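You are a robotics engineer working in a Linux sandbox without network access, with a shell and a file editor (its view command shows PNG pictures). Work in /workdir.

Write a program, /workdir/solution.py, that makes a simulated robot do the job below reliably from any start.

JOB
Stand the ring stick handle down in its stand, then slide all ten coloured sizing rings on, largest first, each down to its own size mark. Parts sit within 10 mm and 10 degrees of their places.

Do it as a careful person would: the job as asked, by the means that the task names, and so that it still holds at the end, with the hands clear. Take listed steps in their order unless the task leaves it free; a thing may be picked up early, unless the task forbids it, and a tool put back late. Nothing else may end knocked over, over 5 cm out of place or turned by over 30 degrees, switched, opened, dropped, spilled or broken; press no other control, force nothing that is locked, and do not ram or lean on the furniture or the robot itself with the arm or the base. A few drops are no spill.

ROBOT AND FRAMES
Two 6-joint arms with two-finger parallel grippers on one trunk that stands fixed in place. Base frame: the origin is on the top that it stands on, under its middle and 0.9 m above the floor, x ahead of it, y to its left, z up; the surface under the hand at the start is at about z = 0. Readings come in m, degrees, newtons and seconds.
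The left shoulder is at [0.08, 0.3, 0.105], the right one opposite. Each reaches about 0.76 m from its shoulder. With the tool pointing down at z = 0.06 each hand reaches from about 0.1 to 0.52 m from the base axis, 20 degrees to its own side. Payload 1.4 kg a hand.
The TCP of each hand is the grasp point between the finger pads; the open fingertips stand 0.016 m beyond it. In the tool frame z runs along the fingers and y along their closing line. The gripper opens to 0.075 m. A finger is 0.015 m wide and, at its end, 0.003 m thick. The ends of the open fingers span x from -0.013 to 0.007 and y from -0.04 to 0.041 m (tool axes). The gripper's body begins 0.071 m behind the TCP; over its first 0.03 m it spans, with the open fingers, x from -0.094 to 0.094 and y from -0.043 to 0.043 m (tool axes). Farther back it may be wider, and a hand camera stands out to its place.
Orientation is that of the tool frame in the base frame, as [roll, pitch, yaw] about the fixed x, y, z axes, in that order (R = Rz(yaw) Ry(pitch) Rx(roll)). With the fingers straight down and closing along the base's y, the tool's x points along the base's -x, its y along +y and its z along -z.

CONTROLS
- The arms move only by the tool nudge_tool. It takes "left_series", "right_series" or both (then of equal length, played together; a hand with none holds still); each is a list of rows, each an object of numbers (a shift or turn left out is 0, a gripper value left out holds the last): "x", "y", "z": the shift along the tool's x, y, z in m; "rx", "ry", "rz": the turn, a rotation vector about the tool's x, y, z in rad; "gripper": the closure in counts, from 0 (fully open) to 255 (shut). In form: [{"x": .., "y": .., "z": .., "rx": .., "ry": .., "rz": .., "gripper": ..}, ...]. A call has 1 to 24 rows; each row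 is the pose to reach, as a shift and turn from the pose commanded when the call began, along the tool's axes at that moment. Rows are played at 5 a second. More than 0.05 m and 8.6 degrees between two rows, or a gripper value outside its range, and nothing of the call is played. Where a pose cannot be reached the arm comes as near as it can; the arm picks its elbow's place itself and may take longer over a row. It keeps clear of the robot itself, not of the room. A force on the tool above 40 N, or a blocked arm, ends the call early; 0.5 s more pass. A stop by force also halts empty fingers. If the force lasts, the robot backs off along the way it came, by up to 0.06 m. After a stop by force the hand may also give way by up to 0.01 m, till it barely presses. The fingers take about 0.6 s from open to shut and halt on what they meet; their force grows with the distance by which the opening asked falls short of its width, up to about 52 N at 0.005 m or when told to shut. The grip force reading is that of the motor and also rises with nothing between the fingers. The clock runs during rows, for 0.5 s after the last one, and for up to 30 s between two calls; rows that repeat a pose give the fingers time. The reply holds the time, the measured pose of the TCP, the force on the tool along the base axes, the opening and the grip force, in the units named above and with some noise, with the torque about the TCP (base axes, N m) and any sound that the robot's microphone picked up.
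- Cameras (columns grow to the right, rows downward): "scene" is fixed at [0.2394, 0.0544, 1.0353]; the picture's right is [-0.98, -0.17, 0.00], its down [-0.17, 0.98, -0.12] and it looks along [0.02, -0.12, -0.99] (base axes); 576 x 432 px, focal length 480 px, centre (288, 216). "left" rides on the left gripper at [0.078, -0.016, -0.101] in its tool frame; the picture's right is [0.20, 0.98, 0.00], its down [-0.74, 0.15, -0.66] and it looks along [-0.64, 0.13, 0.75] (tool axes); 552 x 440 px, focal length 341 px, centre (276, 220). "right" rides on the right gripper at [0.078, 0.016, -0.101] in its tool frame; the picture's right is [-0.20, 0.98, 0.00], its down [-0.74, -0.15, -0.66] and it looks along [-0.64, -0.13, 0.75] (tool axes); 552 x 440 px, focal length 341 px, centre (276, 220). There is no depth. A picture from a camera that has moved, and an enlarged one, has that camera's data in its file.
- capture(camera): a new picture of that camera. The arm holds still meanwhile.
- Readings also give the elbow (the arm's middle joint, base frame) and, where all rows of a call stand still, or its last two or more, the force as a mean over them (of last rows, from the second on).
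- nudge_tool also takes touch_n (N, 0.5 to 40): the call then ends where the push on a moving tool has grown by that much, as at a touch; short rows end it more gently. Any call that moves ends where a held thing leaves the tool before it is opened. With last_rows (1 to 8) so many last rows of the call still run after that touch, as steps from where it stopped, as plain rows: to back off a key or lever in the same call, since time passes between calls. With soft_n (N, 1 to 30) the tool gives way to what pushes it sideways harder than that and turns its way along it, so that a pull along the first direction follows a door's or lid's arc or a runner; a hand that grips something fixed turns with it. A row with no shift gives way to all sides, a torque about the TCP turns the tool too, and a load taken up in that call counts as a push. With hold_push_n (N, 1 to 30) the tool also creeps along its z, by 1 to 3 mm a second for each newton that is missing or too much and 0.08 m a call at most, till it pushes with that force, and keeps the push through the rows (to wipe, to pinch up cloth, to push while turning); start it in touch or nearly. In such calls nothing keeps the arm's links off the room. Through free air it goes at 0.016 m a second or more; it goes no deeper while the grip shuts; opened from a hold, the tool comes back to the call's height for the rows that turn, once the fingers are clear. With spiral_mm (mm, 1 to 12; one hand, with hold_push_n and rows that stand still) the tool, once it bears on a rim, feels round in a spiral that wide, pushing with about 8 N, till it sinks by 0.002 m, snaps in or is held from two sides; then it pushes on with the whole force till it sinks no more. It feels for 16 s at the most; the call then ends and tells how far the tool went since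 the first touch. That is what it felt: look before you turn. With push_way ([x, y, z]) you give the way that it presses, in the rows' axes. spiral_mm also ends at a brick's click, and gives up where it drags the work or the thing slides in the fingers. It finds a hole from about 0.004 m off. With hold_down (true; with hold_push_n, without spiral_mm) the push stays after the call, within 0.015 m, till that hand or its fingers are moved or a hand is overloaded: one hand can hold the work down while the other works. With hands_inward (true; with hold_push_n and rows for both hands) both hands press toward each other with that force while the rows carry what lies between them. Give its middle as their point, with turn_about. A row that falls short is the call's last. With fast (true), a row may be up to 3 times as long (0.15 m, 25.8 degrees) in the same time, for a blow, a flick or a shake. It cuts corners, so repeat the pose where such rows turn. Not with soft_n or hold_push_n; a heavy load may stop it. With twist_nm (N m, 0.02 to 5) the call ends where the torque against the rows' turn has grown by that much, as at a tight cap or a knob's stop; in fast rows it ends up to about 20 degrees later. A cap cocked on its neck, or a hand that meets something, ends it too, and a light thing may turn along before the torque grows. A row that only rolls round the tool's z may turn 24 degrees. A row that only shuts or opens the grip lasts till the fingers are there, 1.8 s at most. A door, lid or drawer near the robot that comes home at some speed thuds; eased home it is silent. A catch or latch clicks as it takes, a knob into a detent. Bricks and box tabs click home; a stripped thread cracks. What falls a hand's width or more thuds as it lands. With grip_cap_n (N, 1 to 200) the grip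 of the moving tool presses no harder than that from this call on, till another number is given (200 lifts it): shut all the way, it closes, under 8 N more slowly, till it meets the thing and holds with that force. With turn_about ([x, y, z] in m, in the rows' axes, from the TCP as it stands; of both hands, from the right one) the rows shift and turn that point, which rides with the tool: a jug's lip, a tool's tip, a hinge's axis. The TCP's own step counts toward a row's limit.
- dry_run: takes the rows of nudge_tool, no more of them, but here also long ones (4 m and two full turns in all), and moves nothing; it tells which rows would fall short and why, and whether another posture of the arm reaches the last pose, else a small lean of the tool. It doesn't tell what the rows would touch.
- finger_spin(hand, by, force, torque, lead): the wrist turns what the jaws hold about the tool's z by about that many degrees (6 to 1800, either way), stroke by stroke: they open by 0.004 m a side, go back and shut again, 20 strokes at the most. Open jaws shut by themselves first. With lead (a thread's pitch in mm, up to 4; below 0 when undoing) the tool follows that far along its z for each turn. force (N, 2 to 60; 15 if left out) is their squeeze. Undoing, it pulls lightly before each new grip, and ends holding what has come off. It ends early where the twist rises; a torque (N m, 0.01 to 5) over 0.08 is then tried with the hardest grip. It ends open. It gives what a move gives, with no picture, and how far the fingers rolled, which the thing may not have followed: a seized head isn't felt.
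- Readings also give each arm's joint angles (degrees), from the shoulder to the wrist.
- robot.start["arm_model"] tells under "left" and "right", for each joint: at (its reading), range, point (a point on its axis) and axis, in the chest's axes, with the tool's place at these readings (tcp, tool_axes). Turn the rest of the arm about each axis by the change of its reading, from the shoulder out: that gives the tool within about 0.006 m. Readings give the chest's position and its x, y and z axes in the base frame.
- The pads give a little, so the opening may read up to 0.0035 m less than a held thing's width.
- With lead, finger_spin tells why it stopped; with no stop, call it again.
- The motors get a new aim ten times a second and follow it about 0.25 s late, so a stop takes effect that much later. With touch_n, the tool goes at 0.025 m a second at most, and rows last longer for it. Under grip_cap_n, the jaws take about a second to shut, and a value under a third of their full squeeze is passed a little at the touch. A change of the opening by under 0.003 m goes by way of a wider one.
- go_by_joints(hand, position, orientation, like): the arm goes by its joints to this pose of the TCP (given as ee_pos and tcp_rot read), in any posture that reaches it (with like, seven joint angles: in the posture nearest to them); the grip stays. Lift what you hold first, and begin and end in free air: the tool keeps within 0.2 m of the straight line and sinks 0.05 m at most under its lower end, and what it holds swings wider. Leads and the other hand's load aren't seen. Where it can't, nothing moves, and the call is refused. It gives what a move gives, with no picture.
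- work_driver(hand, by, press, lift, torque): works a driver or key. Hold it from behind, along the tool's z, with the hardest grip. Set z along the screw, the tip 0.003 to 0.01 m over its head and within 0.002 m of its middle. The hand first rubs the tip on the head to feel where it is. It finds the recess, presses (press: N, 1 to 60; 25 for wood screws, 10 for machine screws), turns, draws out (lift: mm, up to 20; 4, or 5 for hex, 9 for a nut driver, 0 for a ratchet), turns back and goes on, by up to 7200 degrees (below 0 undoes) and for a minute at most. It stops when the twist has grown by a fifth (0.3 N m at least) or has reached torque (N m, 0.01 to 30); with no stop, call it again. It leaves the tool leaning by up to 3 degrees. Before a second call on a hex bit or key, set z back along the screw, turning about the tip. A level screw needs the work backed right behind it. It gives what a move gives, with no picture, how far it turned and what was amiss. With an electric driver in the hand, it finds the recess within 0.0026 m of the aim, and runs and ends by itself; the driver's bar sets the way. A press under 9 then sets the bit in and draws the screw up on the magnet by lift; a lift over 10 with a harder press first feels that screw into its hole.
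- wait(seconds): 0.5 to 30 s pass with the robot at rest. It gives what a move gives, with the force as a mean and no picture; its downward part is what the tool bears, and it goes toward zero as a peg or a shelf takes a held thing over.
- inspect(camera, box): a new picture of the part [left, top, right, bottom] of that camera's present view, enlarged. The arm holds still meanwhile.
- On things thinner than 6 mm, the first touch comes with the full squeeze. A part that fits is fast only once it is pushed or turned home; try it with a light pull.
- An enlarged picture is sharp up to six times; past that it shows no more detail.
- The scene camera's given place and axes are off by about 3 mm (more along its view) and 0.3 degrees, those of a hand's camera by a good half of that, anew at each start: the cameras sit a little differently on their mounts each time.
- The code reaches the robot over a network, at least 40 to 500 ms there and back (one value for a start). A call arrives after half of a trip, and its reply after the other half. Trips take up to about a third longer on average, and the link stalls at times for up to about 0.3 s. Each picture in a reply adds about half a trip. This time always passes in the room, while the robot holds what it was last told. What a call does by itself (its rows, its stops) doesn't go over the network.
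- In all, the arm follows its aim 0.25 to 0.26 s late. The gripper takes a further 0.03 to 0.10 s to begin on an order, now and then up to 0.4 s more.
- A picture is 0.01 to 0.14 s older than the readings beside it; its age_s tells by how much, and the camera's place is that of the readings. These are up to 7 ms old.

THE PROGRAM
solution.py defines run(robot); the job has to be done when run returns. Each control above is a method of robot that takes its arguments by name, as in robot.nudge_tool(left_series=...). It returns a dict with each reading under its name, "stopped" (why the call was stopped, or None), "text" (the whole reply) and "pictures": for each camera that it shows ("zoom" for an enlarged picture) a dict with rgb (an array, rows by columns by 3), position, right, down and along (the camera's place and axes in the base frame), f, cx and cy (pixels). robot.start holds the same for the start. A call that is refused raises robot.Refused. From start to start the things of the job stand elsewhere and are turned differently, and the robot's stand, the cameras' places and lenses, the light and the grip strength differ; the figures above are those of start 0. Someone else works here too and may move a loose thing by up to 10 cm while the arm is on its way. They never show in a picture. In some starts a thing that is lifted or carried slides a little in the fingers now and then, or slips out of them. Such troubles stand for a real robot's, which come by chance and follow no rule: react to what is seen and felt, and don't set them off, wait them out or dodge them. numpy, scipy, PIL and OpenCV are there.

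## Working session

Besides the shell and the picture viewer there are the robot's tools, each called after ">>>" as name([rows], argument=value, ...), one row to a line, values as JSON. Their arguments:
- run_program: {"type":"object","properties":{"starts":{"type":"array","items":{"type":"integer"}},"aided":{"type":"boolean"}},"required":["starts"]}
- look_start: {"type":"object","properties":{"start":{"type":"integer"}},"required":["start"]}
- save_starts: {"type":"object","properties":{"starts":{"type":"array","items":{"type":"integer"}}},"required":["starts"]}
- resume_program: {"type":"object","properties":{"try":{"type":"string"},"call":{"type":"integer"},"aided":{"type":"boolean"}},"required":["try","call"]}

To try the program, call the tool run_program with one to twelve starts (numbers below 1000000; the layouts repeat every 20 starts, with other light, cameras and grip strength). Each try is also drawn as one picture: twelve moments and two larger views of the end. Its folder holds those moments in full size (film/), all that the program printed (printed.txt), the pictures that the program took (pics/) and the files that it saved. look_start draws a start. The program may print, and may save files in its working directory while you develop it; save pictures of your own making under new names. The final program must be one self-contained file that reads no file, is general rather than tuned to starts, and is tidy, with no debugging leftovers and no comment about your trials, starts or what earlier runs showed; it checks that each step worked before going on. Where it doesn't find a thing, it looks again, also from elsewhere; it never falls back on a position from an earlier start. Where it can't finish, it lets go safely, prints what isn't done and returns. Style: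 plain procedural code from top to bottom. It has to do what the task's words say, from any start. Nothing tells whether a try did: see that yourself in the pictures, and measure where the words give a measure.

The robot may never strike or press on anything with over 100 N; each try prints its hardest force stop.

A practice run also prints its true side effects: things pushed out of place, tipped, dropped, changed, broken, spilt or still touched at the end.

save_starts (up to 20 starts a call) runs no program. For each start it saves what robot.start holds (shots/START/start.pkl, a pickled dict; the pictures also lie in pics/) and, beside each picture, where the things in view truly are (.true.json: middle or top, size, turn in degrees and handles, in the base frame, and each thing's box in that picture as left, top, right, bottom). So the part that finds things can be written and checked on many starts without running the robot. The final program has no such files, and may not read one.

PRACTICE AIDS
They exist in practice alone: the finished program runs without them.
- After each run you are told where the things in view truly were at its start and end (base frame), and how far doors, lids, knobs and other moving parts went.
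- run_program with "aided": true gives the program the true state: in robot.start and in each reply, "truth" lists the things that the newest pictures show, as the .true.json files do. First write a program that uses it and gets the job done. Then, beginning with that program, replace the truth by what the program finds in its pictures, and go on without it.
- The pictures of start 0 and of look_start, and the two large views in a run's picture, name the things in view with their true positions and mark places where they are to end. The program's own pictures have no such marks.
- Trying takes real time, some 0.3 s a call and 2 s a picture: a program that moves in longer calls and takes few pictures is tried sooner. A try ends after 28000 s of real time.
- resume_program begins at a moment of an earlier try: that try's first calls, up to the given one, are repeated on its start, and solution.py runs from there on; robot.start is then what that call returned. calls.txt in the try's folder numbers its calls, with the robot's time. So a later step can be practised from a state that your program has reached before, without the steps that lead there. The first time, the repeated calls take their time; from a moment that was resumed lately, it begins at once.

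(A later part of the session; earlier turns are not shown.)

```bash
cd /workdir && wc -l src/*.py dbg.py && cat src/p1_base.py src/p3_motion.py
```

```text
  260 src/p1_base.py
  517 src/p2_vision.py
  261 src/p3_motion.py
  244 src/p4_look.py
   95 src/p4b_bench.py
  217 src/p5_stick.py
  296 src/p6_rings.py
   27 src/p7_job.py
   37 dbg.py
 1954 total
"""Stand the ring stick in its stand and slide the ten sizing rings on, largest first."""
import sys  # DEBUG
import warnings
from copy import copy
from functools import partial
from itertools import product
from operator import itemgetter
from types import SimpleNamespace

import cv2
import numpy as np
from scipy.ndimage import map_coordinates
from scipy.optimize import least_squares
from scipy.spatial import cKDTree
from scipy.spatial.transform import Rotation

UP = np.array([0.0, 0.0, 1.0])

# The colour key on the size boards: ring colour -> ring size, largest first.
SIZES = {"blue": 13, "orange": 12, "green": 11, "pink": 10, "black": 9,
         "red": 8, "white": 7, "purple": 6, "yellow": 5, "teal": 4}
# Hue, spread of hue, and the saturations over which a pixel comes to count as that colour.
HUES = {"blue": (226, 16, 0.2, 0.45), "orange": (22, 8, 0.58, 0.72), "green": (118, 28, 0.2, 0.4),
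        "pink": (345, 17, 0.15, 0.3), "red": (2, 10, 0.5, 0.68), "purple": (276, 22, 0.2, 0.45),
        "yellow": (48, 6, 0.6, 0.74), "teal": (176, 18, 0.25, 0.45)}
# A thing seen from above counts as found from the first score on, and is beyond doubt from the second.
FOUND, SURE = 0.25, 0.36
# So many points of an outline are judged together as one stretch of edge.
STRETCH = 8
RING_HALF = 0.004
RING_WALL = 0.0018
BOARD_TOP = 0.006
BOARD_LABELS = (("black", "blue", "purple", "green", "teal"), ("white", "orange", "yellow", "red", "pink"))
STICK_LENGTH = 0.29
TIP_RADIUS = 0.00568
TAPER = 0.03
STICK_WEIGHT = 3.5
STICK_BALANCE = 0.178
STICK_OPENING = 0.042
COLLAR = 0.22
HANDLE_RADIUS = 0.0125
HOLE_RADIUS = 0.0145
NECK_RADIUS = 0.021
STAND_TOP = 0.06
STAND_RADIUS = 0.045
HOLE_DEPTH = 0.048
TIP_HEIGHT = STAND_TOP - HOLE_DEPTH + STICK_LENGTH
BENCH = (0.05, 0.75, -0.85, 0.85)


# ---------------------------------------------------------------- geometry

def unit(v):
    return v / np.linalg.norm(v, axis=-1, keepdims=True)


def ramp(x, low, high):
    return np.clip((x - low) / (high - low), 0, 1)


def rot(axis, degrees):
    c, s = np.cos(np.radians(degrees)), np.sin(np.radians(degrees))
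    if axis == "x":
        return np.array([[1, 0, 0], [0, c, -s], [0, s, c]])
    if axis == "y":
        return np.array([[c, 0, s], [0, 1, 0], [-s, 0, c]])
    return np.array([[c, -s, 0], [s, c, 0], [0, 0, 1]])


def turn(vector):
    return cv2.Rodrigues(np.asarray(vector, float))[0]


def angle_between(a, b):
    return np.degrees(np.arccos(np.clip(unit(a) @ unit(b), -1, 1)))


def onto(start, end):
    """The least turn that takes one direction into another."""
    return Rotation.align_vectors(end, start)[0].as_matrix()


def across(axis):
    """Two unit vectors at right angles to the axis and to each other."""
    first = unit(np.cross(axis, np.eye(3)[np.argmin(abs(axis))]))
    return first, np.cross(axis, first)


def circle(axis, count=48):
    first, second = across(axis)
    angles = np.linspace(0, 2 * np.pi, count, endpoint=False)[:, None]
    return np.cos(angles) * first + np.sin(angles) * second


def inner_radius(name):
    return (11.63 + 0.8128 * SIZES[name]) / 2000


def outer_radius(name):
    return inner_radius(name) + RING_WALL


def stick_radius(from_tip):
    return np.minimum(TIP_RADIUS + TAPER * from_tip, HANDLE_RADIUS)


def mark_depth(name):
    """Distance from the stick's tip to this ring's size mark."""
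    return (inner_radius(name) - TIP_RADIUS) / TAPER


def tip_over(stand):
    return stand + (TIP_HEIGHT - STAND_TOP) * UP


def meeting(points, ways):
    """The place that is nearest to some lines, each given by a point and a direction."""
    flat = [np.eye(3) - np.outer(unit(way), unit(way)) for way in ways]
    return np.linalg.solve(sum(flat), sum(m @ point for m, point in zip(flat, points)))


def gap_to_segment(points, start, end):
    share = np.clip((points - start) @ (end - start) / ((end - start) @ (end - start)), 0, 1)
    return np.linalg.norm(points - start - share[..., None] * (end - start), axis=-1)


# ---------------------------------------------------------------- the arms

DOWN = np.diag([-1.0, 1.0, -1.0])
LIMITS = np.array([[-148, 173], [-88, 118], [16, 175], [-88, 88], [10, 170], [-118, 118]], float)
UPPER_ARM = 0.264
FOREARM = np.array([0.245, 0.0, 0.06])
WRIST_LINK = 0.074
WRIST = np.array([-0.044, 0.0, -0.1663])
# For each joint in degrees: how far it trails its command and its play; for each N m of load, how much
# farther it trails, the give of its motor, which the readings show, and of its gear, which they don't.
FRICTION = np.array([0.5, 0.3, 0.25, 0.8, 0.8, 0.85])
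PLAY = np.array([0.1, 0.0, 0.0, 0.0, 0.0, 0.0])
DRAG = np.array([0.0, 0.137, 0.137, 0.12, 0.12, 0.12])
SOFTNESS = np.array([0.72, 0.72, 0.72, 5.7, 5.7, 5.7])
FLEX = np.array([0.0, 0.05, 0.15, 0.24, 1.2, 0.5])
SHOULDER, ELBOW = 1, 2
PARKED = np.array([-85.0, -25, 95, 80, 90, 0])
HOME = np.array([0.0, 25, 75, 80, 90, 0])
OPENING = 0.075
PAD_CORNER = np.array([0.0065, 0.0, 0.016])
# Balls that cover the gripper's body: x, y and z in the tool frame, and the radius.
BODY_BALLS = np.array([[x, y, -0.074, 0.025] for x in (-0.078, -0.044, -0.01) for y in (-0.026, 0.026)])
FINGER_BALLS = np.array([[0, 0.003, 0.008, 0.008], [-0.007, 0.006, -0.01, 0.014], [-0.014, 0.01, -0.035, 0.021],
                         [-0.045, 0.01, -0.05, 0.016]])


def make_arm(hand, side):
    along = unit(np.array([-0.6428, 0.1333 * side, 0.7544]))
    right = unit(np.cross(along, UP))
    return SimpleNamespace(hand=hand, side=side, root=np.array([0.06, 0.3 * side, 0.105]),
                           base=np.eye(3), offsets=np.zeros(6), flex=FLEX, slack=np.zeros(6),
                           trim=np.zeros((2, 6)), urge=np.zeros((2, 6)), weight=0.0,
                           mount=np.array([0.0778, -0.0161 * side, -0.1012]),
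                           lens=np.column_stack([right, np.cross(along, right), along]),
                           reading=np.zeros(6), command=np.zeros(6), width=OPENING, load=np.zeros((0, 4)))


def links(arm, q):
    """Shoulder, elbow, both wrist points, the TCP and the tool's axes for six joint angles."""
    axes = arm.base @ rot("z", -arm.side * q[0])
    shoulder = arm.root + 0.02 * axes[:, 0]
    axes = axes @ rot("y", q[1])
    elbow = shoulder + UPPER_ARM * axes[:, 2]
    axes = axes @ rot("y", q[2] - 90)
    knuckle = elbow + axes @ FOREARM
    axes = axes @ rot("y", q[3] - 90)
    wrist = knuckle - WRIST_LINK * axes[:, 2]
    axes = axes @ rot("x", arm.side * (q[4] - 90)) @ rot("z", arm.side * q[5]) @ DOWN
    return shoulder, elbow, knuckle, wrist, wrist - axes @ WRIST, axes


def forward(arm, q):
    return links(arm, q)[4:]


def inverse(arm, tcp, axes):
    """Joint angles for a pose of the tool with the elbow up, or None where it is too far."""
    wrist = (tcp + axes @ WRIST - arm.root) @ arm.base
    yaw = np.degrees(np.arctan2(wrist[1], wrist[0]))
    m = rot("z", -yaw) @ arm.base.T @ axes @ DOWN
    pitch = np.arctan2(m[0, 2], m[2, 2])
    swing = -np.degrees(np.arcsin(np.clip(m[1, 2], -1, 1)))
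    roll = np.degrees(np.arctan2(m[1, 0], m[1, 1]))
    out = np.hypot(wrist[0], wrist[1]) - 0.02 + WRIST_LINK * np.sin(pitch)
    rise = wrist[2] + WRIST_LINK * np.cos(pitch)
    fore = np.hypot(FOREARM[0], FOREARM[2])
    cosine = (out ** 2 + rise ** 2 - UPPER_ARM ** 2 - fore ** 2) / (2 * UPPER_ARM * fore)
    if abs(cosine) > 1:
        return None
    bend = np.arccos(cosine)
    shoulder = np.degrees(np.arctan2(out, rise) - np.arctan2(fore * np.sin(bend), UPPER_ARM + fore * cosine))
    elbow = np.degrees(bend + np.arctan2(FOREARM[2], FOREARM[0]))
    return np.array([-arm.side * yaw, shoulder, elbow, np.degrees(pitch) + 180 - shoulder - elbow,
                     90 + arm.side * swing, arm.side * roll])


def joint_margin(q):
    """Degrees to the nearest joint limit, or to where the wrist comes over the arm's own foot."""
    if q is None:
        return -99.0
    upper, fore, hand = np.radians(np.cumsum(q[1:4]))
    out = UPPER_ARM * np.sin(upper) + FOREARM[0] * np.sin(fore) - FOREARM[2] * np.cos(fore) + WRIST_LINK * np.sin(hand)
    return min((q - LIMITS[:, 0]).min(), (LIMITS[:, 1] - q).min(), 400 * (out - 0.03))


def leaning(heading, tilt):
    """Tool axes with the fingers swung forward from straight down; they close level."""
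    return rot("z", heading) @ rot("y", -tilt) @ DOWN


def bearing_from(arm, point):
    d = point - arm.root
    return np.degrees(np.arctan2(d[1], d[0]))


def weight_torque(arm, q, own=1.0):
    """About how hard the weight of the arm and of what it holds turns each joint, in N m."""
    shoulder, elbow, knuckle, wrist, tcp, axes = links(arm, q)
    pitch = arm.base @ rot("z", -arm.side * q[0])[:, 1]
    swing = arm.side * axes @ DOWN @ rot("z", -arm.side * q[5])[:, 0]
    hinges = np.array([UP, pitch, pitch, pitch, swing, -arm.side * axes[:, 2]])
    middles = np.array([(shoulder + elbow) / 2, (elbow + knuckle) / 2, wrist, wrist + 0.06 * axes[:, 2], tcp])
    borne = np.triu(np.ones((5, 5)))[[0, 0, 1, 2, 3, 3]] * [11.8 * own, 8.8 * own, 8.0 * own, 5.9 * own, arm.weight]
    moments = borne @ middles - borne.sum(1)[:, None] * [shoulder, shoulder, elbow, knuckle, wrist, wrist]
    return moments[:, 0] * hinges[:, 1] - moments[:, 1] * hinges[:, 0]


def friction(arm, q):
    return FRICTION + DRAG * abs(weight_torque(arm, q))


def angles(arm):
    """Where the joints truly stand, going by the motors' readings and the arm's calibration."""
    q = arm.reading + arm.offsets + arm.slack
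    return q + arm.flex * weight_torque(arm, q)


def camera_pose(arm, q):
    tcp, axes = forward(arm, q)
    right, down, along = (axes @ arm.lens).T
    return {"position": tcp + axes @ arm.mount, "right": right, "down": down, "along": along}


def arm_balls(arm, q):
    """Centres and radii of balls that cover an arm from its elbow on, and what it holds."""
    _, elbow, knuckle, wrist, tcp, axes = links(arm, q)
    crook = elbow + rot("z", -arm.side * q[0]) @ rot("y", q[1] + q[2] - 90) @ [0.06, 0, 0.06]
    finger = FINGER_BALLS + [0, arm.width / 2, 0, 0]
    camera = [[0.089, -0.018 * arm.side, -0.111, 0.018], [0.045, -0.01 * arm.side, -0.115, 0.02]]
    tool = np.vstack([BODY_BALLS, finger, finger * [1, -1, 1, 1], camera, arm.load])
    limbs = np.vstack([elbow, np.linspace(crook, knuckle, 5), wrist, wrist + 0.045 * axes[:, 2]])
    return np.vstack([tcp + tool[:, :3] @ axes.T, limbs]), np.concatenate([tool[:, 3], [0.048] * len(limbs)])


# ---------------------------------------------------------------- moving

def take_readings(job, reply):
    """Note both arms' readings; the finer one of the TCP makes up for the rounding of the joints'."""
    for arm in job.arms:
        plain = make_arm(arm.hand, arm.side)
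        reading = np.array(reply[arm.hand + "_joint angles"], float)[[0, 1, 3, 4, 5, 6]]
        rest = reply[arm.hand + "_ee_pos"] - forward(plain, reading)[0]
        reading += np.clip(np.linalg.pinv(levers(plain, reading, np.zeros(3))) @ rest, -0.06, 0.06)
        arm.slack = np.clip(arm.slack + arm.reading - reading, -PLAY, PLAY)
        arm.reading, arm.width = reading, reply[arm.hand + "_width"]


def anchor(job, arm, command):
    """Command joint angles outright: rows only tell steps, whose small errors add up."""
    arm.command = command
    tcp, axes = forward(make_arm(arm.hand, arm.side), command)
    with warnings.catch_warnings():
        warnings.simplefilter("ignore")
        orientation = Rotation.from_matrix(axes).as_euler("xyz", degrees=True)
    before=arm.reading  # DEBUG
    try:
        take_readings(job, job.robot.go_by_joints(hand=arm.hand, position=tcp.tolist(), orientation=orientation.tolist(),
                                                  like=np.insert(command, 2, 0).tolist()))
    except job.robot.Refused as refusal:
        print(f"The {arm.hand} arm goes on from its last command: {refusal}")
    print('   anchor',(arm.reading-before).round(2),arm.trim.mean(0).round(2))  # DEBUG


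def play(job, arm, commands, pace=1.0):
    """Lead the motors through these angles; returns why the move was stopped, or None."""
    poses = [forward(arm, arm.command)]
    for start, end in zip([arm.command, *commands], commands):
        for count in range(1, 400):
            steps = [forward(arm, q) for q in np.linspace(start, end, count + 1)]
            if all(np.linalg.norm(a[0] - b[0]) < 0.045 * pace
                   and np.trace(a[1].T @ b[1]) > 1 + 2 * np.cos(0.14 * pace) for a, b in zip(steps, steps[1:])):
                break
        poses += steps[1:]
    arm.command = commands[-1]
    for part in np.array_split(np.arange(1, len(poses)), (len(poses) + 22) // 24):
        origin, frame = poses[part[0] - 1]
        rows = [[*(tcp - origin) @ frame, *Rotation.from_matrix(frame.T @ axes).as_rotvec()]
                for tcp, axes in poses[part[0]:part[-1] + 1]]
        series = [dict(zip(("x", "y", "z", "rx", "ry", "rz"), map(float, row))) for row in rows]
        reply = job.robot.nudge_tool(**{arm.hand + "_series": series})
        take_readings(job, reply)
        if reply["stopped"]:
            break
    if reply["stopped"] or abs(arm.reading - arm.command).max() > 12:
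        anchor(job, arm, arm.reading)
        return reply["stopped"] or "the arm did not follow"
    return None


def command_for(arm, q):
    return q - arm.offsets - arm.flex * weight_torque(arm, q) - SOFTNESS * weight_torque(arm, q, own=0.0)


def follow(job, arm, path, pace=1.0, free=True):
    """Take the joints along a path, leading each by as much as its friction holds it back.

    A move through free air also shows how well that lead fits. Returns whether the move ran to its end.
    """
    if any(q is None for q in path):
        return False
    start = angles(arm)
    stretch = [start, *path][-2] - path[-1]
    easing = [path[-1] + stretch * left / abs(stretch).max() for left in (6, 3.5, 2, 1, 0.4)
              if left < 0.8 * abs(stretch).max()]
    commands, last, way = [], start, np.zeros(6)
    for q in [*path[:-1], *easing, path[-1]]:
        moving = abs(q - last) > 0.08
        way, last = np.where(moving, np.sign(q - last), way), np.where(moving, q, last)
        lead = way * (PLAY + friction(arm, q)) + np.sum(arm.trim * [1 - way, 1 + way], 0) / 2
        commands.append(command_for(arm, q) + lead)
    at_rest = command_for(arm, path[-1]) + arm.trim.mean(0)
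    arm.urge = np.zeros((2, 6))
    if play(job, arm, commands + [commands[-1]] * 3 + [at_rest], pace):
        return False
    if free:
        short = 0.3 * (path[-1] - angles(arm)) * (abs(path[-1] - start) > 0.5)
        arm.trim = np.clip(arm.trim + np.array([way < 0, way > 0]) * short, -0.7, 0.7)
    return True


def relax(job, arm):
    """Stop pressing on what the tool touches."""
    play(job, arm, [arm.reading] * 2)


def set_fingers(job, arm, width, force=200):
    row = {"gripper": float(np.clip(255 * (1 - width / OPENING), 0, 255))}
    take_readings(job, job.robot.nudge_tool(**{arm.hand + "_series": [row] * 4}, grip_cap_n=force))


def straight(arm, q, tcp, axes, step=0.01):
    """Joint angles along the straight line from a posture to a pose, or None where it leaves the arm's reach."""
    start, first = forward(arm, q)
    swing = Rotation.from_matrix(axes @ first.T).as_rotvec()
    count = int(max(np.linalg.norm(tcp - start), 0.15 * np.linalg.norm(swing)) / step) + 1
    path = [inverse(arm, start + share * (tcp - start), turn(share * swing) @ first)
            for share in np.linspace(0, 1, count + 1)[1:]]
    return path if min(map(joint_margin, path)) > 0 else None


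def tool_point(arm, q, point):
    tcp, axes = forward(arm, q)
    return tcp + axes @ point


def height_of(arm, point):
    return tool_point(arm, angles(arm), point)[2]


def levers(arm, q, point):
    """How far a point of the tool moves for a degree of each joint; one column for each joint."""
    return 10 * np.column_stack([tool_point(arm, q + 0.1 * step, point) - tool_point(arm, q, point)
                                 for step in np.eye(6)])


def swung(arm, q, point, height, joint):
    """The posture in which a point of the tool has come to a height by the turn of one joint alone."""
    q = q.copy()
    for _ in range(3):
        q[joint] += (height - tool_point(arm, q, point)[2]) / levers(arm, q, point)[2, joint]
    return q


def swing(job, arm, point, height, joint, pace, free=True):
    return follow(job, arm, [swung(arm, angles(arm), point, height, joint)], pace, free)


def tap(job, arm, change):
    """Move joints by parts of a degree, with a push too short to let them run on; learn how hard it must be."""
    change = np.clip(change, -0.7, 0.7) * (abs(change) > 0.05)
    before, way, ways = arm.reading, np.sign(change), np.array([change < 0, change > 0])
    at_rest = before - SOFTNESS * weight_torque(arm, angles(arm), own=0.0) + arm.trim.mean(0)
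    push = 1.3 * way * friction(arm, before) + 2.5 * change + np.sum(arm.urge * ways, 0)
    if play(job, arm, [at_rest, at_rest + push, at_rest]):
        return False
    moved = arm.reading - before
    print('         tap',change.round(2),push.round(2),moved.round(2))  # DEBUG
    arm.urge = np.clip(arm.urge + ways * (1.5 * (change - moved) + 0.2 * way * (moved * way < 0.04)), -2.5, 2.5)
    return True


def line_up(job, arm, point, target, joint, tolerance):
    """Trim the posture till a swing of one joint will land a point of the tool on the target.

    Joints with friction start and stop at odd moments, so only one of them makes the last stretch.
    Returns whether the posture was good as it stood.
    """
    misses=[]  # DEBUG
    for trims in range(12):
        landed = swung(arm, angles(arm), point, target[2], joint)
        miss = target - tool_point(arm, landed, point)
        misses.append(np.linalg.norm(miss))  # DEBUG
        if np.linalg.norm(miss) < (0.6 * tolerance if trims else tolerance):
            break
        far = np.linalg.norm(miss) > 0.003
        ease = np.array([1, 1, 1, 0.3, 0.3, 0.1] if far else [0.15, 0, 0, 1, 1, 0.7])
        ease[joint] = 30
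        change = ease * (np.linalg.pinv(levers(arm, landed, point) * ease) @ miss)
        if height_of(arm, point) < target[2] + 0.003:
            moved = swing(job, arm, point, target[2] + 0.008, joint, 0.3)
        elif far:
            moved = follow(job, arm, [angles(arm) + change / max(abs(change).max() / 6, 1)])
        else:
            moved = tap(job, arm, change * (np.arange(6) != joint))
        if not moved:
            return False
    print('      line_up',np.round(np.array(misses)*1e3,1))  # DEBUG
    return trims == 0


def other_arm(job, arm):
    return job.arms[arm.hand == "left"]


def clearance(job, arm, q, stick=True):
    """The arm's least distance from the tall things about it, and its least height over the bench."""
    centres, radii = arm_balls(arm, q)
    other = other_arm(job, arm)
    posts = [(np.zeros(3), UP, 0.045), (*links(other, other.reading)[:2], 0.06)]
    posts += [(each.root - 0.1 * UP, each.root, 0.055) for each in job.arms]
    if job.stand is not None:
        foot = job.stand - STAND_TOP * UP
        posts += [(foot, foot + 0.045 * UP, 0.025), (foot - 0.03 * UP, foot - 0.02 * UP, 0.055)]
    if job.tip is not None and stick:
        posts.append((job.stand, job.tip - 0.01 * UP, 0.014))
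    others, sizes = arm_balls(other, other.reading)
    gaps = [gap_to_segment(centres, start, end) - radius for start, end, radius in posts]
    gaps.append((np.linalg.norm(centres[:, None] - others, axis=2) - sizes).min(1) - 0.02)
    return (np.min(gaps, 0) - radii).min(), (centres[:, 2] - radii).min()


def route(job, arm, start, goal):
    """Postures that lead from one to another clear of everything, or None."""
    need = np.min([clearance(job, arm, start), clearance(job, arm, goal), (0.035, 0.055)], 0) - 0.004

    def free(a, b):
        between = np.linspace(a, b, int(abs(b - a).max() / 3) + 3)[1:-1]
        return all(joint_margin(q) > 0 and (clearance(job, arm, q) >= need).all() for q in job.chance.permutation(between))

    options = [[goal]]
    for tucked in ([-25, 110, 70], [-25, 95, 80], [-42, 112, 80], [-15, 55, 85]):
        first, last = (np.concatenate([end[:1], tucked, end[4:]]) for end in (start, goal))
        options += [[first, goal], [last, goal], [(first + last) / 2, goal], [first, last, goal]]
    for spread in np.linspace(5, 40, 150):
        options.append([*(np.linspace(start, goal, 4)[1:3] + job.chance.normal(0, spread, 6)), goal])
    for path in sorted(options, key=lambda p: np.linalg.norm(np.diff([start, *p], axis=0), axis=1).sum()):
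        if all(joint_margin(q) > 3 for q in path[:-1]) and all(free(a, b) for a, b in zip([start, *path], path)):
            return path
    return None


def travel(job, arm, goal, pace=1.0):
    """Take the arm to a posture through free air; returns whether it got there."""
    path = route(job, arm, angles(arm), goal) if joint_margin(goal) > 0 else None
    if path is None: print('   no route',arm.hand,angles(arm).round(),goal)  # DEBUG
    return path is not None and follow(job, arm, path, pace) and abs(angles(arm) - goal).max() < 5


def park(job):
    """Take both arms out of the scene camera's view and clear of the work."""
    for arm in job.arms * 2:
        if abs(angles(arm) - PARKED).max() > 5 and travel(job, arm, PARKED):
            anchor(job, arm, arm.command)
    return all(abs(angles(arm) - PARKED).max() < 5 for arm in job.arms)


def hold_point(axes, height):
    """The point between the pads that is this high over the ground on which the leaning fingers stand."""
    steep = ramp(-axes[2, 0], 0.35, 0.0)
    return PAD_CORNER * [1 - steep, 1, 1] + height * axes[2]


def touch_down(job, arm, point, height):
    """Lower a point between the pads to a height, so that the fingertips stand on the ground."""
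    swing(job, arm, point, height - 0.004, SHOULDER, 0.3, free=False)
    relax(job, arm)


def let_go(job, arm, width):
    arm.weight, arm.load = 0.0, np.zeros((0, 4))
    relax(job, arm)
    set_fingers(job, arm, width)


def back_away(job, arm, distance):
    """Draw the open hand level away from the stick."""
    tcp, axes = forward(arm, angles(arm))
    back = -unit(axes[:, 2] * [1, 1, 0])
    for share in (1, 0.75, 0.5, 0.3):
        path = straight(arm, angles(arm), tcp + share * distance * back, axes)
        if path is not None:
            return follow(job, arm, path, 0.5)
    return False
```

```bash
cd /workdir && cat src/p6_rings.py
```

```text
# ---------------------------------------------------------------- the rings

PICK_TILT = 45
SLIDE_TILT = 65
HOVER = 0.015
CARRY_GRIP = 15
SLIDE_GRIP = 3


def crowding(job, arm, q, name):
    """How deep the hand, with a margin, would reach into the low things on the bench other than this ring."""
    centres, radii = arm_balls(arm, q)
    low = centres[:, 2] - 1.4 * radii
    centres, radii, low = centres[low < 0.04] * [1, 1, 0], radii[low < 0.04], low[low < 0.04]
    things = [(beyond_boards(job.boards, centres), BOARD_TOP), (job.clutter.query(centres)[0], 0.04)]
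    things += [(np.linalg.norm((centres - ring)[:, :2], axis=1) - outer_radius(other), ring[2] + RING_HALF)
               for other, ring in job.rings.items() if other != name]
    return max(np.minimum(1.4 * radii - gaps, top - low).max(initial=0) for gaps, top in things)


def threading_posture(job, grip, tilt, depth, back=0.0):
    """The posture that has the held ring this far down the stick, or the hand drawn back from there."""
    bearing = bearing_from(grip.arm, job.tip)
    axes = leaning(bearing, tilt)
    return inverse(grip.arm, job.tip - rot("z", bearing) @ [back, 0, depth] - axes @ grip.hold, axes)


def threading_tilt(job, grip):
    """How far off level the held ring is at best over the stick's tip, and the hand's tilt for that."""
    tilts = [tilt for tilt in range(39, SLIDE_TILT, 2) if joint_margin(threading_posture(job, grip, tilt, -0.024)) > 4]
    return min([(angle_between(leaning(0, tilt) @ grip.axis, UP), tilt) for tilt in tilts], default=(90, SLIDE_TILT))


def bench_postures(job, grip, place):
    """The postures that have this grip's ring at a place on the bench, each with a cost."""
    arm, options = copy(grip.arm), []
    arm.width = grip.opening
    for aside in range(-90, 91, 10):
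        axes = leaning(bearing_from(arm, place) + aside, grip.tilt)
        q = inverse(arm, place - axes @ grip.hold, axes)
        if joint_margin(q) > 3:
            postures = q, swung(arm, q, grip.hold, place[2] + 0.03, SHOULDER)
            room, gap = min(map(joint_margin, postures)), min(clearance(job, arm, each)[0] for each in postures)
            if room > 3 and gap > 0.003:
                options.append((0.3 * abs(aside) + max(15 - room, 0) + 1000 * max(0.025 - gap, 0)
                                + 8000 * crowding(job, arm, q, grip.name), postures[1]))
    return options


def ring_plans(job, name, place):
    """Ways to take a ring: their cost, the grip and the posture over the ring.

    A hand that takes the ring with its fingers leaning forward can hold it level over the stick's tip.
    Any other grip only serves to move the ring to a better place.
    """
    plans = []
    for arm in job.arms:
        for tilt in (PICK_TILT, 40, 25, 10):
            axes = leaning(0, tilt)
            grip = SimpleNamespace(arm=arm, name=name, tilt=tilt, hold=hold_point(axes, RING_HALF), axis=axes[2],
                                   opening=2 * outer_radius(name) + 0.015)
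            askew, grip.lean = threading_tilt(job, grip)
            stretch = ramp(np.linalg.norm((job.tip - arm.root)[:2]), 0.38, 0.45)
            extra = 2.5 * askew + 10 * stretch if askew < 15 else 100
            plans += [(cost + extra, grip, q) for cost, q in bench_postures(job, grip, place)]
    return plans


def holding(grip):
    return abs(grip.arm.width + 0.001 - 2 * outer_radius(grip.name)) < 0.003


def reach_for_ring(job, name, tried):
    """Bring an open hand over a ring, if possible in a way not tried yet; returns the grip that it is to take, or None."""
    plans = [(cost + 40 * sum(abs(q - other).max() < 15 for other in tried), grip, q)
             for cost, grip, q in ring_plans(job, name, job.rings[name])]
    for cost, grip, q in sorted(plans, key=itemgetter(0))[:20]:
        print('==',name,job.robot.n,grip.arm.hand,grip.tilt,round(cost),q.round(),threading_tilt(job,grip)[1])  # DEBUG
        set_fingers(job, grip.arm, grip.opening)
        if travel(job, grip.arm, q):
            tried.append(q)
            return grip
    return None


def sight_lying_ring(pic, name, place):
    """Middle and axis of a ring that lies near a place, flat or leaning on something, or None where it is gone."""
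    for axes in ([UP], [unit(UP + slope * way) for slope in (0.25, 0.5) for way in circle(UP, 12)] + [UP]):
        centre, axis, score = fit_outline(pic, partial(ring_lines, name=name), place, axes, 0.01, wall=name)
        if score > 0.66:
            break
    print('   hover',0,round(score,2),((centre-place)*1e3).round(1),angle_between(axis,UP).round(),'paint',paint_share(pic,name,centre,axis).round(2))  # DEBUG
    if score < 0.52 or paint_share(pic, name, centre, axis) < 0.12:
        return None
    return halfway_in_depth(pic, centre, place), axis


def take_ring(job, grip):
    """From over a ring, check that it is still there, take it and lift it."""
    arm, name, place = grip.arm, grip.name, job.rings[grip.name]
    pic = look(job, arm, place, 0.06)
    keep(job,'hover',pic,name=name,ring=place,hand=arm.hand)  # DEBUG
    seen = sight_lying_ring(pic, name, place)
    if seen is None:
        return False
    centre, axis = seen
    line_up(job, arm, grip.hold, centre, SHOULDER, 0.0016)
    touch_down(job, arm, grip.hold, centre[2])
    tcp, tool = forward(arm, angles(arm))
    print('   touch',((centre-tcp-tool@grip.hold)@rot('z',np.degrees(np.arctan2(tool[1,2],tool[0,2])))*1e3).round(1))  # DEBUG
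    grip.lay_flat = angle_between(axis, UP) < 12
    grip.axis = (UP if grip.lay_flat else axis) @ tool
    grip.hold = grip.hold + ((centre - tcp - tool @ grip.hold) * [1, 1, 0]) @ tool * [1, 0, 1]
    set_fingers(job, arm, 0, CARRY_GRIP)
    print('   width',round(arm.width-2*outer_radius(name),4))  # DEBUG
    if not holding(grip):
        set_fingers(job, arm, grip.opening)
    arm.load = np.array([[*grip.hold, outer_radius(name)]])
    swing(job, arm, grip.hold, place[2] + 0.03, SHOULDER, 0.4)
    return holding(grip)


def sight_held_ring(pic, grip):
    """Find how the ring sits between the pads, which is mostly as it was taken; returns its middle, axis and a score."""
    tcp, axes = forward(grip.arm, angles(grip.arm))
    expected, fits = tcp + axes @ (grip.hold * [1, 0, 1]), []
    for turned in (0, -12, 12, -24, 24):
        leans = [axes @ rot("y", turned + pitch) @ grip.axis for pitch in (-4, 0, 4)]
        centre, axis, score = fit_outline(pic, partial(ring_lines, name=grip.name), expected, leans, (0.003, 0.007),
                                          0.04, grip.name)
        merit = score + 0.5 * paint_share(pic, grip.name, centre, axis) + 0.08 * (turned == 0)
        fits.append((merit, halfway_in_depth(pic, centre, expected), axis, score))
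        if fits[0][3] > 0.62:
            break
    _,centre,axis,score=max(fits, key=itemgetter(0));print('   held',round(score,2),(((centre-tcp)@axes-grip.hold)*1e3).round(1),angle_between(axis,axes@grip.axis).round(1),'paint',paint_share(pic,grip.name,centre,axis).round(2))  # DEBUG
    return max(fits, key=itemgetter(0))[1:]


def sight_tip(job, grip):
    """Measure the held ring against the stick's tip with both hands' cameras; returns whether all is seen and agrees."""
    arm, name, expected = grip.arm, grip.name, tip_over(job.stand)
    tcp, axes = forward(arm, angles(arm))
    between = (expected + tcp + axes @ grip.hold) / 2 - 0.004 * UP
    own, side = (look(job, each, between, 0.06) for each in (arm, other_arm(job, arm)))
    ring, axis, ring_score = sight_held_ring(own, grip)
    tip, _, tip_score = fit_outline(own, tip_lines, expected, [UP], 0.011, 0.01, "steel")
    tip_aside, _, tip_aside_score = fit_outline(side, tip_lines, expected, [UP], 0.011, 0.01, "steel")
    tip, tip_aside = crossing(own, tip, side, tip_aside), crossing(side, tip_aside, own, tip)
    ring_aside, _, ring_aside_score = fit_outline(side, partial(gripped_ring_lines, name=name), ring + tip_aside - tip,
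                                                  [axis], 0.011, 0.01, name if name in HUES else None)
    ring, ring_aside = crossing(own, ring, side, ring_aside), crossing(side, ring_aside, own, ring)
    discord = (tip_aside - ring_aside) - (tip - ring)
    keep(job,'own',own,name=grip.name,hand=arm.hand,grip=copy(grip),ring=(ring,axis),fit=tip);keep(job,'side',side,name=grip.name,ring=(ring_aside,axis),fit=tip_aside);print('   sight',job.robot.n,np.round([ring_score,tip_score,ring_aside_score,tip_aside_score],2),((ring-tip-discord/2)*1e3).round(1),'true',rel(grip.name),'tip',((tip-expected)*1e3).round(1),'discord',round(discord[2]*1e3,1))  # DEBUG
    if min(ring_score, tip_score, ring_aside_score, tip_aside_score) < 0.46 or np.linalg.norm(discord) > 0.007:
        return False
    grip.hold, grip.axis, job.tip = (ring - tcp) @ axes, axis @ axes, tip + discord / 2
    return True


def aim_ring(job, grip):
    """Line the held ring up with the tip; returns whether a last look finds it so."""
    leeway = inner_radius(grip.name) - TIP_RADIUS
    for share in (0.33, 0.33, 0.4, 0.5, 0.65):
        if not (holding(grip) and sight_tip(job, grip)):
            break
        if line_up(job, grip.arm, grip.hold - RING_HALF * grip.axis, job.tip, ELBOW, share * leeway):
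            return True
    return False


def thread_ring(job, grip):
    """Bring the held ring over the stick's tip and a little way down it."""
    arm = grip.arm
    askew, tilt = threading_tilt(job, grip)
    approaches = [threading_posture(job, grip, tilt, -0.024, back) for back in (0.04, 0.02, 0)]
    if askew > 18 or not any(holding(grip) and travel(job, arm, q, 0.7) for q in approaches):
        return False
    anchor(job, arm, arm.command)
    aimed = False
    for _ in range(8):
        askew, grip.lean = threading_tilt(job, grip)
        if askew > 22 or not holding(grip):
            break
        postures = [sliding_posture(job, grip, depth) for depth in np.linspace(-HOVER, mark_depth(grip.name), 4)]
        if not aimed and not watch(job, arm, postures, job.tip):
            break
        follow(job, arm, [sliding_posture(job, grip, -0.022), postures[0]], 0.3)
        aimed = aim_ring(job, grip)
        if aimed:
            swing(job, arm, grip.hold, job.tip[2] - 0.01, ELBOW, 0.08, free=False)
            print('   on',((tool_point(arm,angles(arm),grip.hold)-job.tip)*1e3).round(1))  # DEBUG
            if height_of(arm, grip.hold) < job.tip[2] - 0.003:
                return holding(grip)
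        swing(job, arm, grip.hold, job.tip[2] + 0.022, ELBOW, 0.2, free=False)
    back_away(job, arm, 0.05)
    return False


def sliding_posture(job, grip, depth, back=0.0):
    """The posture this far down the stick: lower down, the hand lies flatter so that the stick passes its body."""
    mark = mark_depth(grip.name)
    flattest = max(grip.lean, np.interp(mark, (0.06, 0.095), (PICK_TILT, SLIDE_TILT)))
    return threading_posture(job, grip, np.interp(depth, (0.015, min(mark, 0.08)), (grip.lean, flattest)), depth, back)


def slide_ring(job, grip, depth, force):
    """Lead the ring down the stick to a depth with a light grip, then let go and draw back."""
    arm = grip.arm
    set_fingers(job, arm, 0, force)
    depths = np.linspace(job.tip[2] - height_of(arm, grip.hold), depth, 16)[1:]
    follow(job, arm, [sliding_posture(job, grip, each) for each in depths], 0.25, free=False)
    print('   low',((tool_point(arm,angles(arm),grip.hold)-job.tip+mark_depth(grip.name)*UP)*1e3).round(1),round(mark_depth(grip.name)*1e3,1),arm.width)  # DEBUG
    let_go(job, arm, 0.05)
    back_away(job, arm, 0.05)


def height_over_mark(job, arm, name):
    """How far over its mark the middle of a ring sits on the stick, or None where this hand doesn't see it there."""
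    mark = job.tip - mark_depth(name) * UP
    if np.linalg.norm(forward(arm, angles(arm))[0] - mark) > 0.12:
        return None
    pic = look(job, arm, mark + 0.02 * UP, 0.09)
    found = []
    for lift in np.arange(-0.002, 0.06, 0.008):
        centre, axis, score = fit_outline(pic, partial(worn_ring_lines, name=name), mark + lift * UP, [UP], 0.006, wall=name)
        paint = paint_share(pic, name, centre, axis)
        # Bare steel passes for white, so that ring has to be told by its outline.
        if (score > 0.54 and paint > 0.2) or (paint > 0.5 and name != "white"):
            on_stick = on_plane(pic, project(pic, centre), mark, (mark - pic["position"]) * [1, 1, 0])
            found.append((score + 0.7 * paint, on_stick[2] - mark[2]))
    keep(job,'seat',pic,name=name);print('   seat',np.round(max(found,default=(0,0))[0],2),np.round([max(found,default=(0,0))[1]*1e3],1),rel(name),len(found))  # DEBUG
    return max(found)[1] if found else None


def seat_ring(job, grip):
    """Look for the ring on the stick and push it down again while it hangs high.

    Returns how far over its mark it ends, or None where it isn't on the stick.
    """
    arm, mark = grip.arm, mark_depth(grip.name)
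    for pushes in range(4):
        height = height_over_mark(job, arm, grip.name)
        for rise in (0.015, 0.04, 0.065):
            if height is None and travel(job, arm, sliding_posture(job, grip, mark - rise, 0.05)):
                height = height_over_mark(job, arm, grip.name)
        if height is None or height < RING_HALF + 0.004 or pushes == 3:
            break
        follow(job, arm, [sliding_posture(job, grip, mark - height, back) for back in (0.04, 0.02, 0)], 0.3)
        slide_ring(job, grip, mark + 0.004, SLIDE_GRIP * (pushes + 2))
    return height


def set_ring_down(job, grip):
    """Lay the held ring flat on the bench, where a hand can take it well; returns whether it got there."""
    arm, name = grip.arm, grip.name
    grip.tilt = np.clip(np.degrees(np.arctan2(-grip.axis[0], -grip.axis[2])), 0, PICK_TILT)
    for limit, spot in product((25, 60, np.inf), free_spots(job, job.rings.pop(name), RING_HALF)):
        if not holding(grip):
            break
        cost, q = min(bench_postures(job, grip, spot), key=itemgetter(0), default=(np.inf, None))
        if cost < limit and any(plan[0] < limit for plan in ring_plans(job, name, spot)) and travel(job, arm, q, 0.7):
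            job.rings[name] = spot
            print('   set down',spot,cost)  # DEBUG
            touch_down(job, arm, grip.hold, RING_HALF)
            let_go(job, arm, grip.opening)
            follow(job, arm, [q], 0.4)
            return True
    return False


def place_ring(job, name):
    """Get one ring onto the stick and down to its mark."""
    tried = []
    for _ in range(10):
        grip = reach_for_ring(job, name, tried) if park(job) and locate_tip(job) and locate_ring(job, name) else None
        if grip is None:
            break
        if not take_ring(job, grip):
            let_go(job, grip.arm, grip.opening)
            continue
        if grip.lay_flat and thread_ring(job, grip):
            # The ring's own weight takes it the last bit and settles it level, where the fingers would cock it.
            slide_ring(job, grip, mark_depth(name) - RING_HALF - 0.005, SLIDE_GRIP)
        elif set_ring_down(job, grip):
            continue
        elif holding(grip):
            break
        else:
            let_go(job, grip.arm, 0.05)
        height = seat_ring(job, grip)
        if height is not None:
            job.rings.pop(name, None)
            return height < RING_HALF + 0.009
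    return False
```

```bash
cd /workdir && cat src/p7_job.py dbg.py; cat brief.sh brief2.sh build.sh ed.py
```

```text
# ---------------------------------------------------------------- the job

def get_ready(job):
    """Clear the view, look over the bench and calibrate the arms on what lies there."""
    take_readings(job, job.robot.start)
    for arm in job.arms:
        anchor(job, arm, arm.reading)
    park(job)
    above = overview(job)
    survey(job, above)
    return calibrate(job, above)


def run(robot):
    job = SimpleNamespace(robot=robot, arms=[make_arm("left", 1), make_arm("right", -1)], stand=None, tip=None,
                          loose=list(SIZES), scene_error=np.zeros(6), chance=np.random.default_rng(0))
    standing = get_ready(job) and stand_stick(job)
    save(job)  # DEBUG
    while standing and job.loose and place_ring(job, job.loose[0]):
        job.loose.pop(0)
        save(job)  # DEBUG
    if not park(job):
        print("Not done: the hands are not clear of the work.")
    if not standing or not locate_tip(job):
        print("Not done: the stick is not seen standing in its stand.")
    if job.loose:
        print("Not done: these rings are not at their marks:", ", ".join(job.loose))

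# ======== development only
import pickle,time,builtins,traceback
np.set_printoptions(precision=3,suppress=True,linewidth=200)
LOG=[];FR=[];TRUTH={};GRIP2=[3]
class Spy:
    def __init__(s,r,n=0):
        s._r=r;s.start=r.start;s.Refused=r.Refused;s.n=n;s.last=r.start;s.note(r.start)
    def note(s,r):
        for t in r.get('truth') or []: TRUTH[t['name']]=t
    def __getattr__(s,k):
        f=getattr(s._r,k)
        def g(**a):
            s.n+=1;r=f(**a);s.note(r)
            if 'left_width' in r: s.last=r
            if r.get('stopped'): print('   STOPPED',s.n,r['stopped'])
            for l in r.get('text','').splitlines():
                if 'sound' in l or 'heard' in l or 'thud' in l: print('   SOUND',s.n,l[:200])
            return r
        return g
def keep(job,tag,pic=None,**k):
    if pic is not None:
        fn='k%03d_%s.png'%(len(LOG),tag);cv2.imwrite(fn,np.uint8(np.clip(pic['rgb'][...,::-1]*255+.5,0,255)));pic=dict(pic,rgb=None,file=fn)
    LOG.append(dict(tag=tag,pic=pic,n=job.robot.n,arms=[copy(a) for a in job.arms],truth=dict(TRUTH),stand=job.stand,tip=job.tip,**k))
def save(job): pickle.dump(dict(vars(job),robot={'pictures':{k:dict(p,rgb=p['rgb']*0) for k,p in job.robot.start['pictures'].items()}}),open('job%d.pk'%job.robot.n,'wb'))
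def dump(): pickle.dump(FR,open('fr.pk','wb'));pickle.dump(LOG,open('log.pkl','wb'))
def tru(n): return np.array(TRUTH[n if 'stick' in n else n+' sizing ring']['centre'])
def rel(n): return '%s/%s'%(((tru(n)-tru('ring stick')-.145*UP)*1e3).round(),TRUTH[n+' sizing ring'].get('tilt')) if TRUTH else ''
def print(*a,**k):
    if str(a[0]).startswith(('Not done','The ')): builtins.print(*a)
    with open('out.txt','a') as f: builtins.print(*a,file=f,**k)
real_run=run
def run(robot):
    try: real_run(Spy(robot))
    except Exception: builtins.print(''.join(traceback.format_exc().splitlines(True)[-9:]))
    print('cpu',time.process_time());dump()
    if TRUTH: print('END',[round((tru(n)[2]-TIP_HEIGHT+mark_depth(n))*1e3) if n+' sizing ring' in TRUTH else None for n in SIZES])
# compact digest of a run's log
python3 - "$@" <<'P'
import sys,re
for d in sys.argv[1:]:
    o=[d]
    for l in open(d+'/out.txt'):
        w=l.split()
        if not w: continue
        k=w[0]
        if k=='==': o.append('\n '+w[1]+'@'+w[2]+w[3][0]+w[4]+('/'+w[5] if w[1]!='stick' else ''))
        elif k=='survey': o.append('SURVEY')
        elif k=='collar': o.append('c'+w[2])
        elif k=='handle': o.append('h')
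        elif k=='sink': o.append('sink%d'%float(l.split(']')[0].split()[-1]))
        elif k=='hover': o.append('H'+w[2][1:])
        elif k=='width' and abs(float(w[1])+.001)>.003: o.append('MISS')
        elif k=='held' and float(w[1])<.5: o.append('held'+w[1])
        elif k=='sight':
            m=min(map(float,l.split('[')[1].split(']')[0].split()));o.append('s' if m>=.4 else 'S!')
        elif k=='tip' and w[1]=='score': o.append('T!')
        elif k=='tip' and float(w[1])<.6: o.append('TIP'+w[1])
        elif k=='on': o.append('on%d'%float(l.split(']')[0].split()[-1]))
        elif k=='low': o.append('low%d'%float(l.split(']')[0].split()[-1]))
        elif k=='seat': o.append('seat%.1f'%float(l.split(']')[0].split('[')[1]) if int(w[-1])>0 else '.')
        elif k in('STOPPED','SOUND','lay','set','Not','END','The','blob','edge'): o.append('<'+l.strip()[:110]+'>')
        elif k=='no': o.append('NOROUTE')
    print(re.sub(r'(?<=\b[hs]) (?=[hs] )','',' '.join(o)).replace('. .','..').replace('. .','..'))
P
# only what is out of the ordinary
sh brief.sh "$@" | grep -vE '^ [a-z]+@[0-9]+[lr]4[05]/[0-9]+ H\.(6|7|8)[0-9]* s{1,5} on-[0-9]+ low[0-9]+ seat[0-9.]+ $' | grep -vE '^ stick@[0-9]+[lr][0-9]+ c0\.[6-8][0-9]* h+ sink-[12][0-9] sink-[0-9]+ sink-[0-9]+ sink-[45][0-9] $' | sed 's/SURVEY SURVEY//' | cut -c1-260
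cd /workdir; cat src/p*.py > lib.py
import re,glob
def _f(test):
    fs=[f for f in sorted(glob.glob('/workdir/src/p*.py')) if test(open(f).read())];assert len(fs)==1,fs;return fs[0]
def sub(a,b):
    try: f=_f(lambda s:a in s)
    except AssertionError: print('NOT FOUND/AMBIGUOUS',a);raise
    s=open(f).read();open(f,'w').write(s.replace(a,b))
def func(name,new):
    pat=r'^def %s\(.*?\n\n\n(?=\S|\Z)'%name;f=_f(lambda s:re.search(pat,s,re.S|re.M));s=open(f).read();m=re.search(pat,s,re.S|re.M)
    open(f,'w').write(s[:m.start()]+(new.strip('\n')+'\n\n\n' if new else '')+s[m.end():])
```

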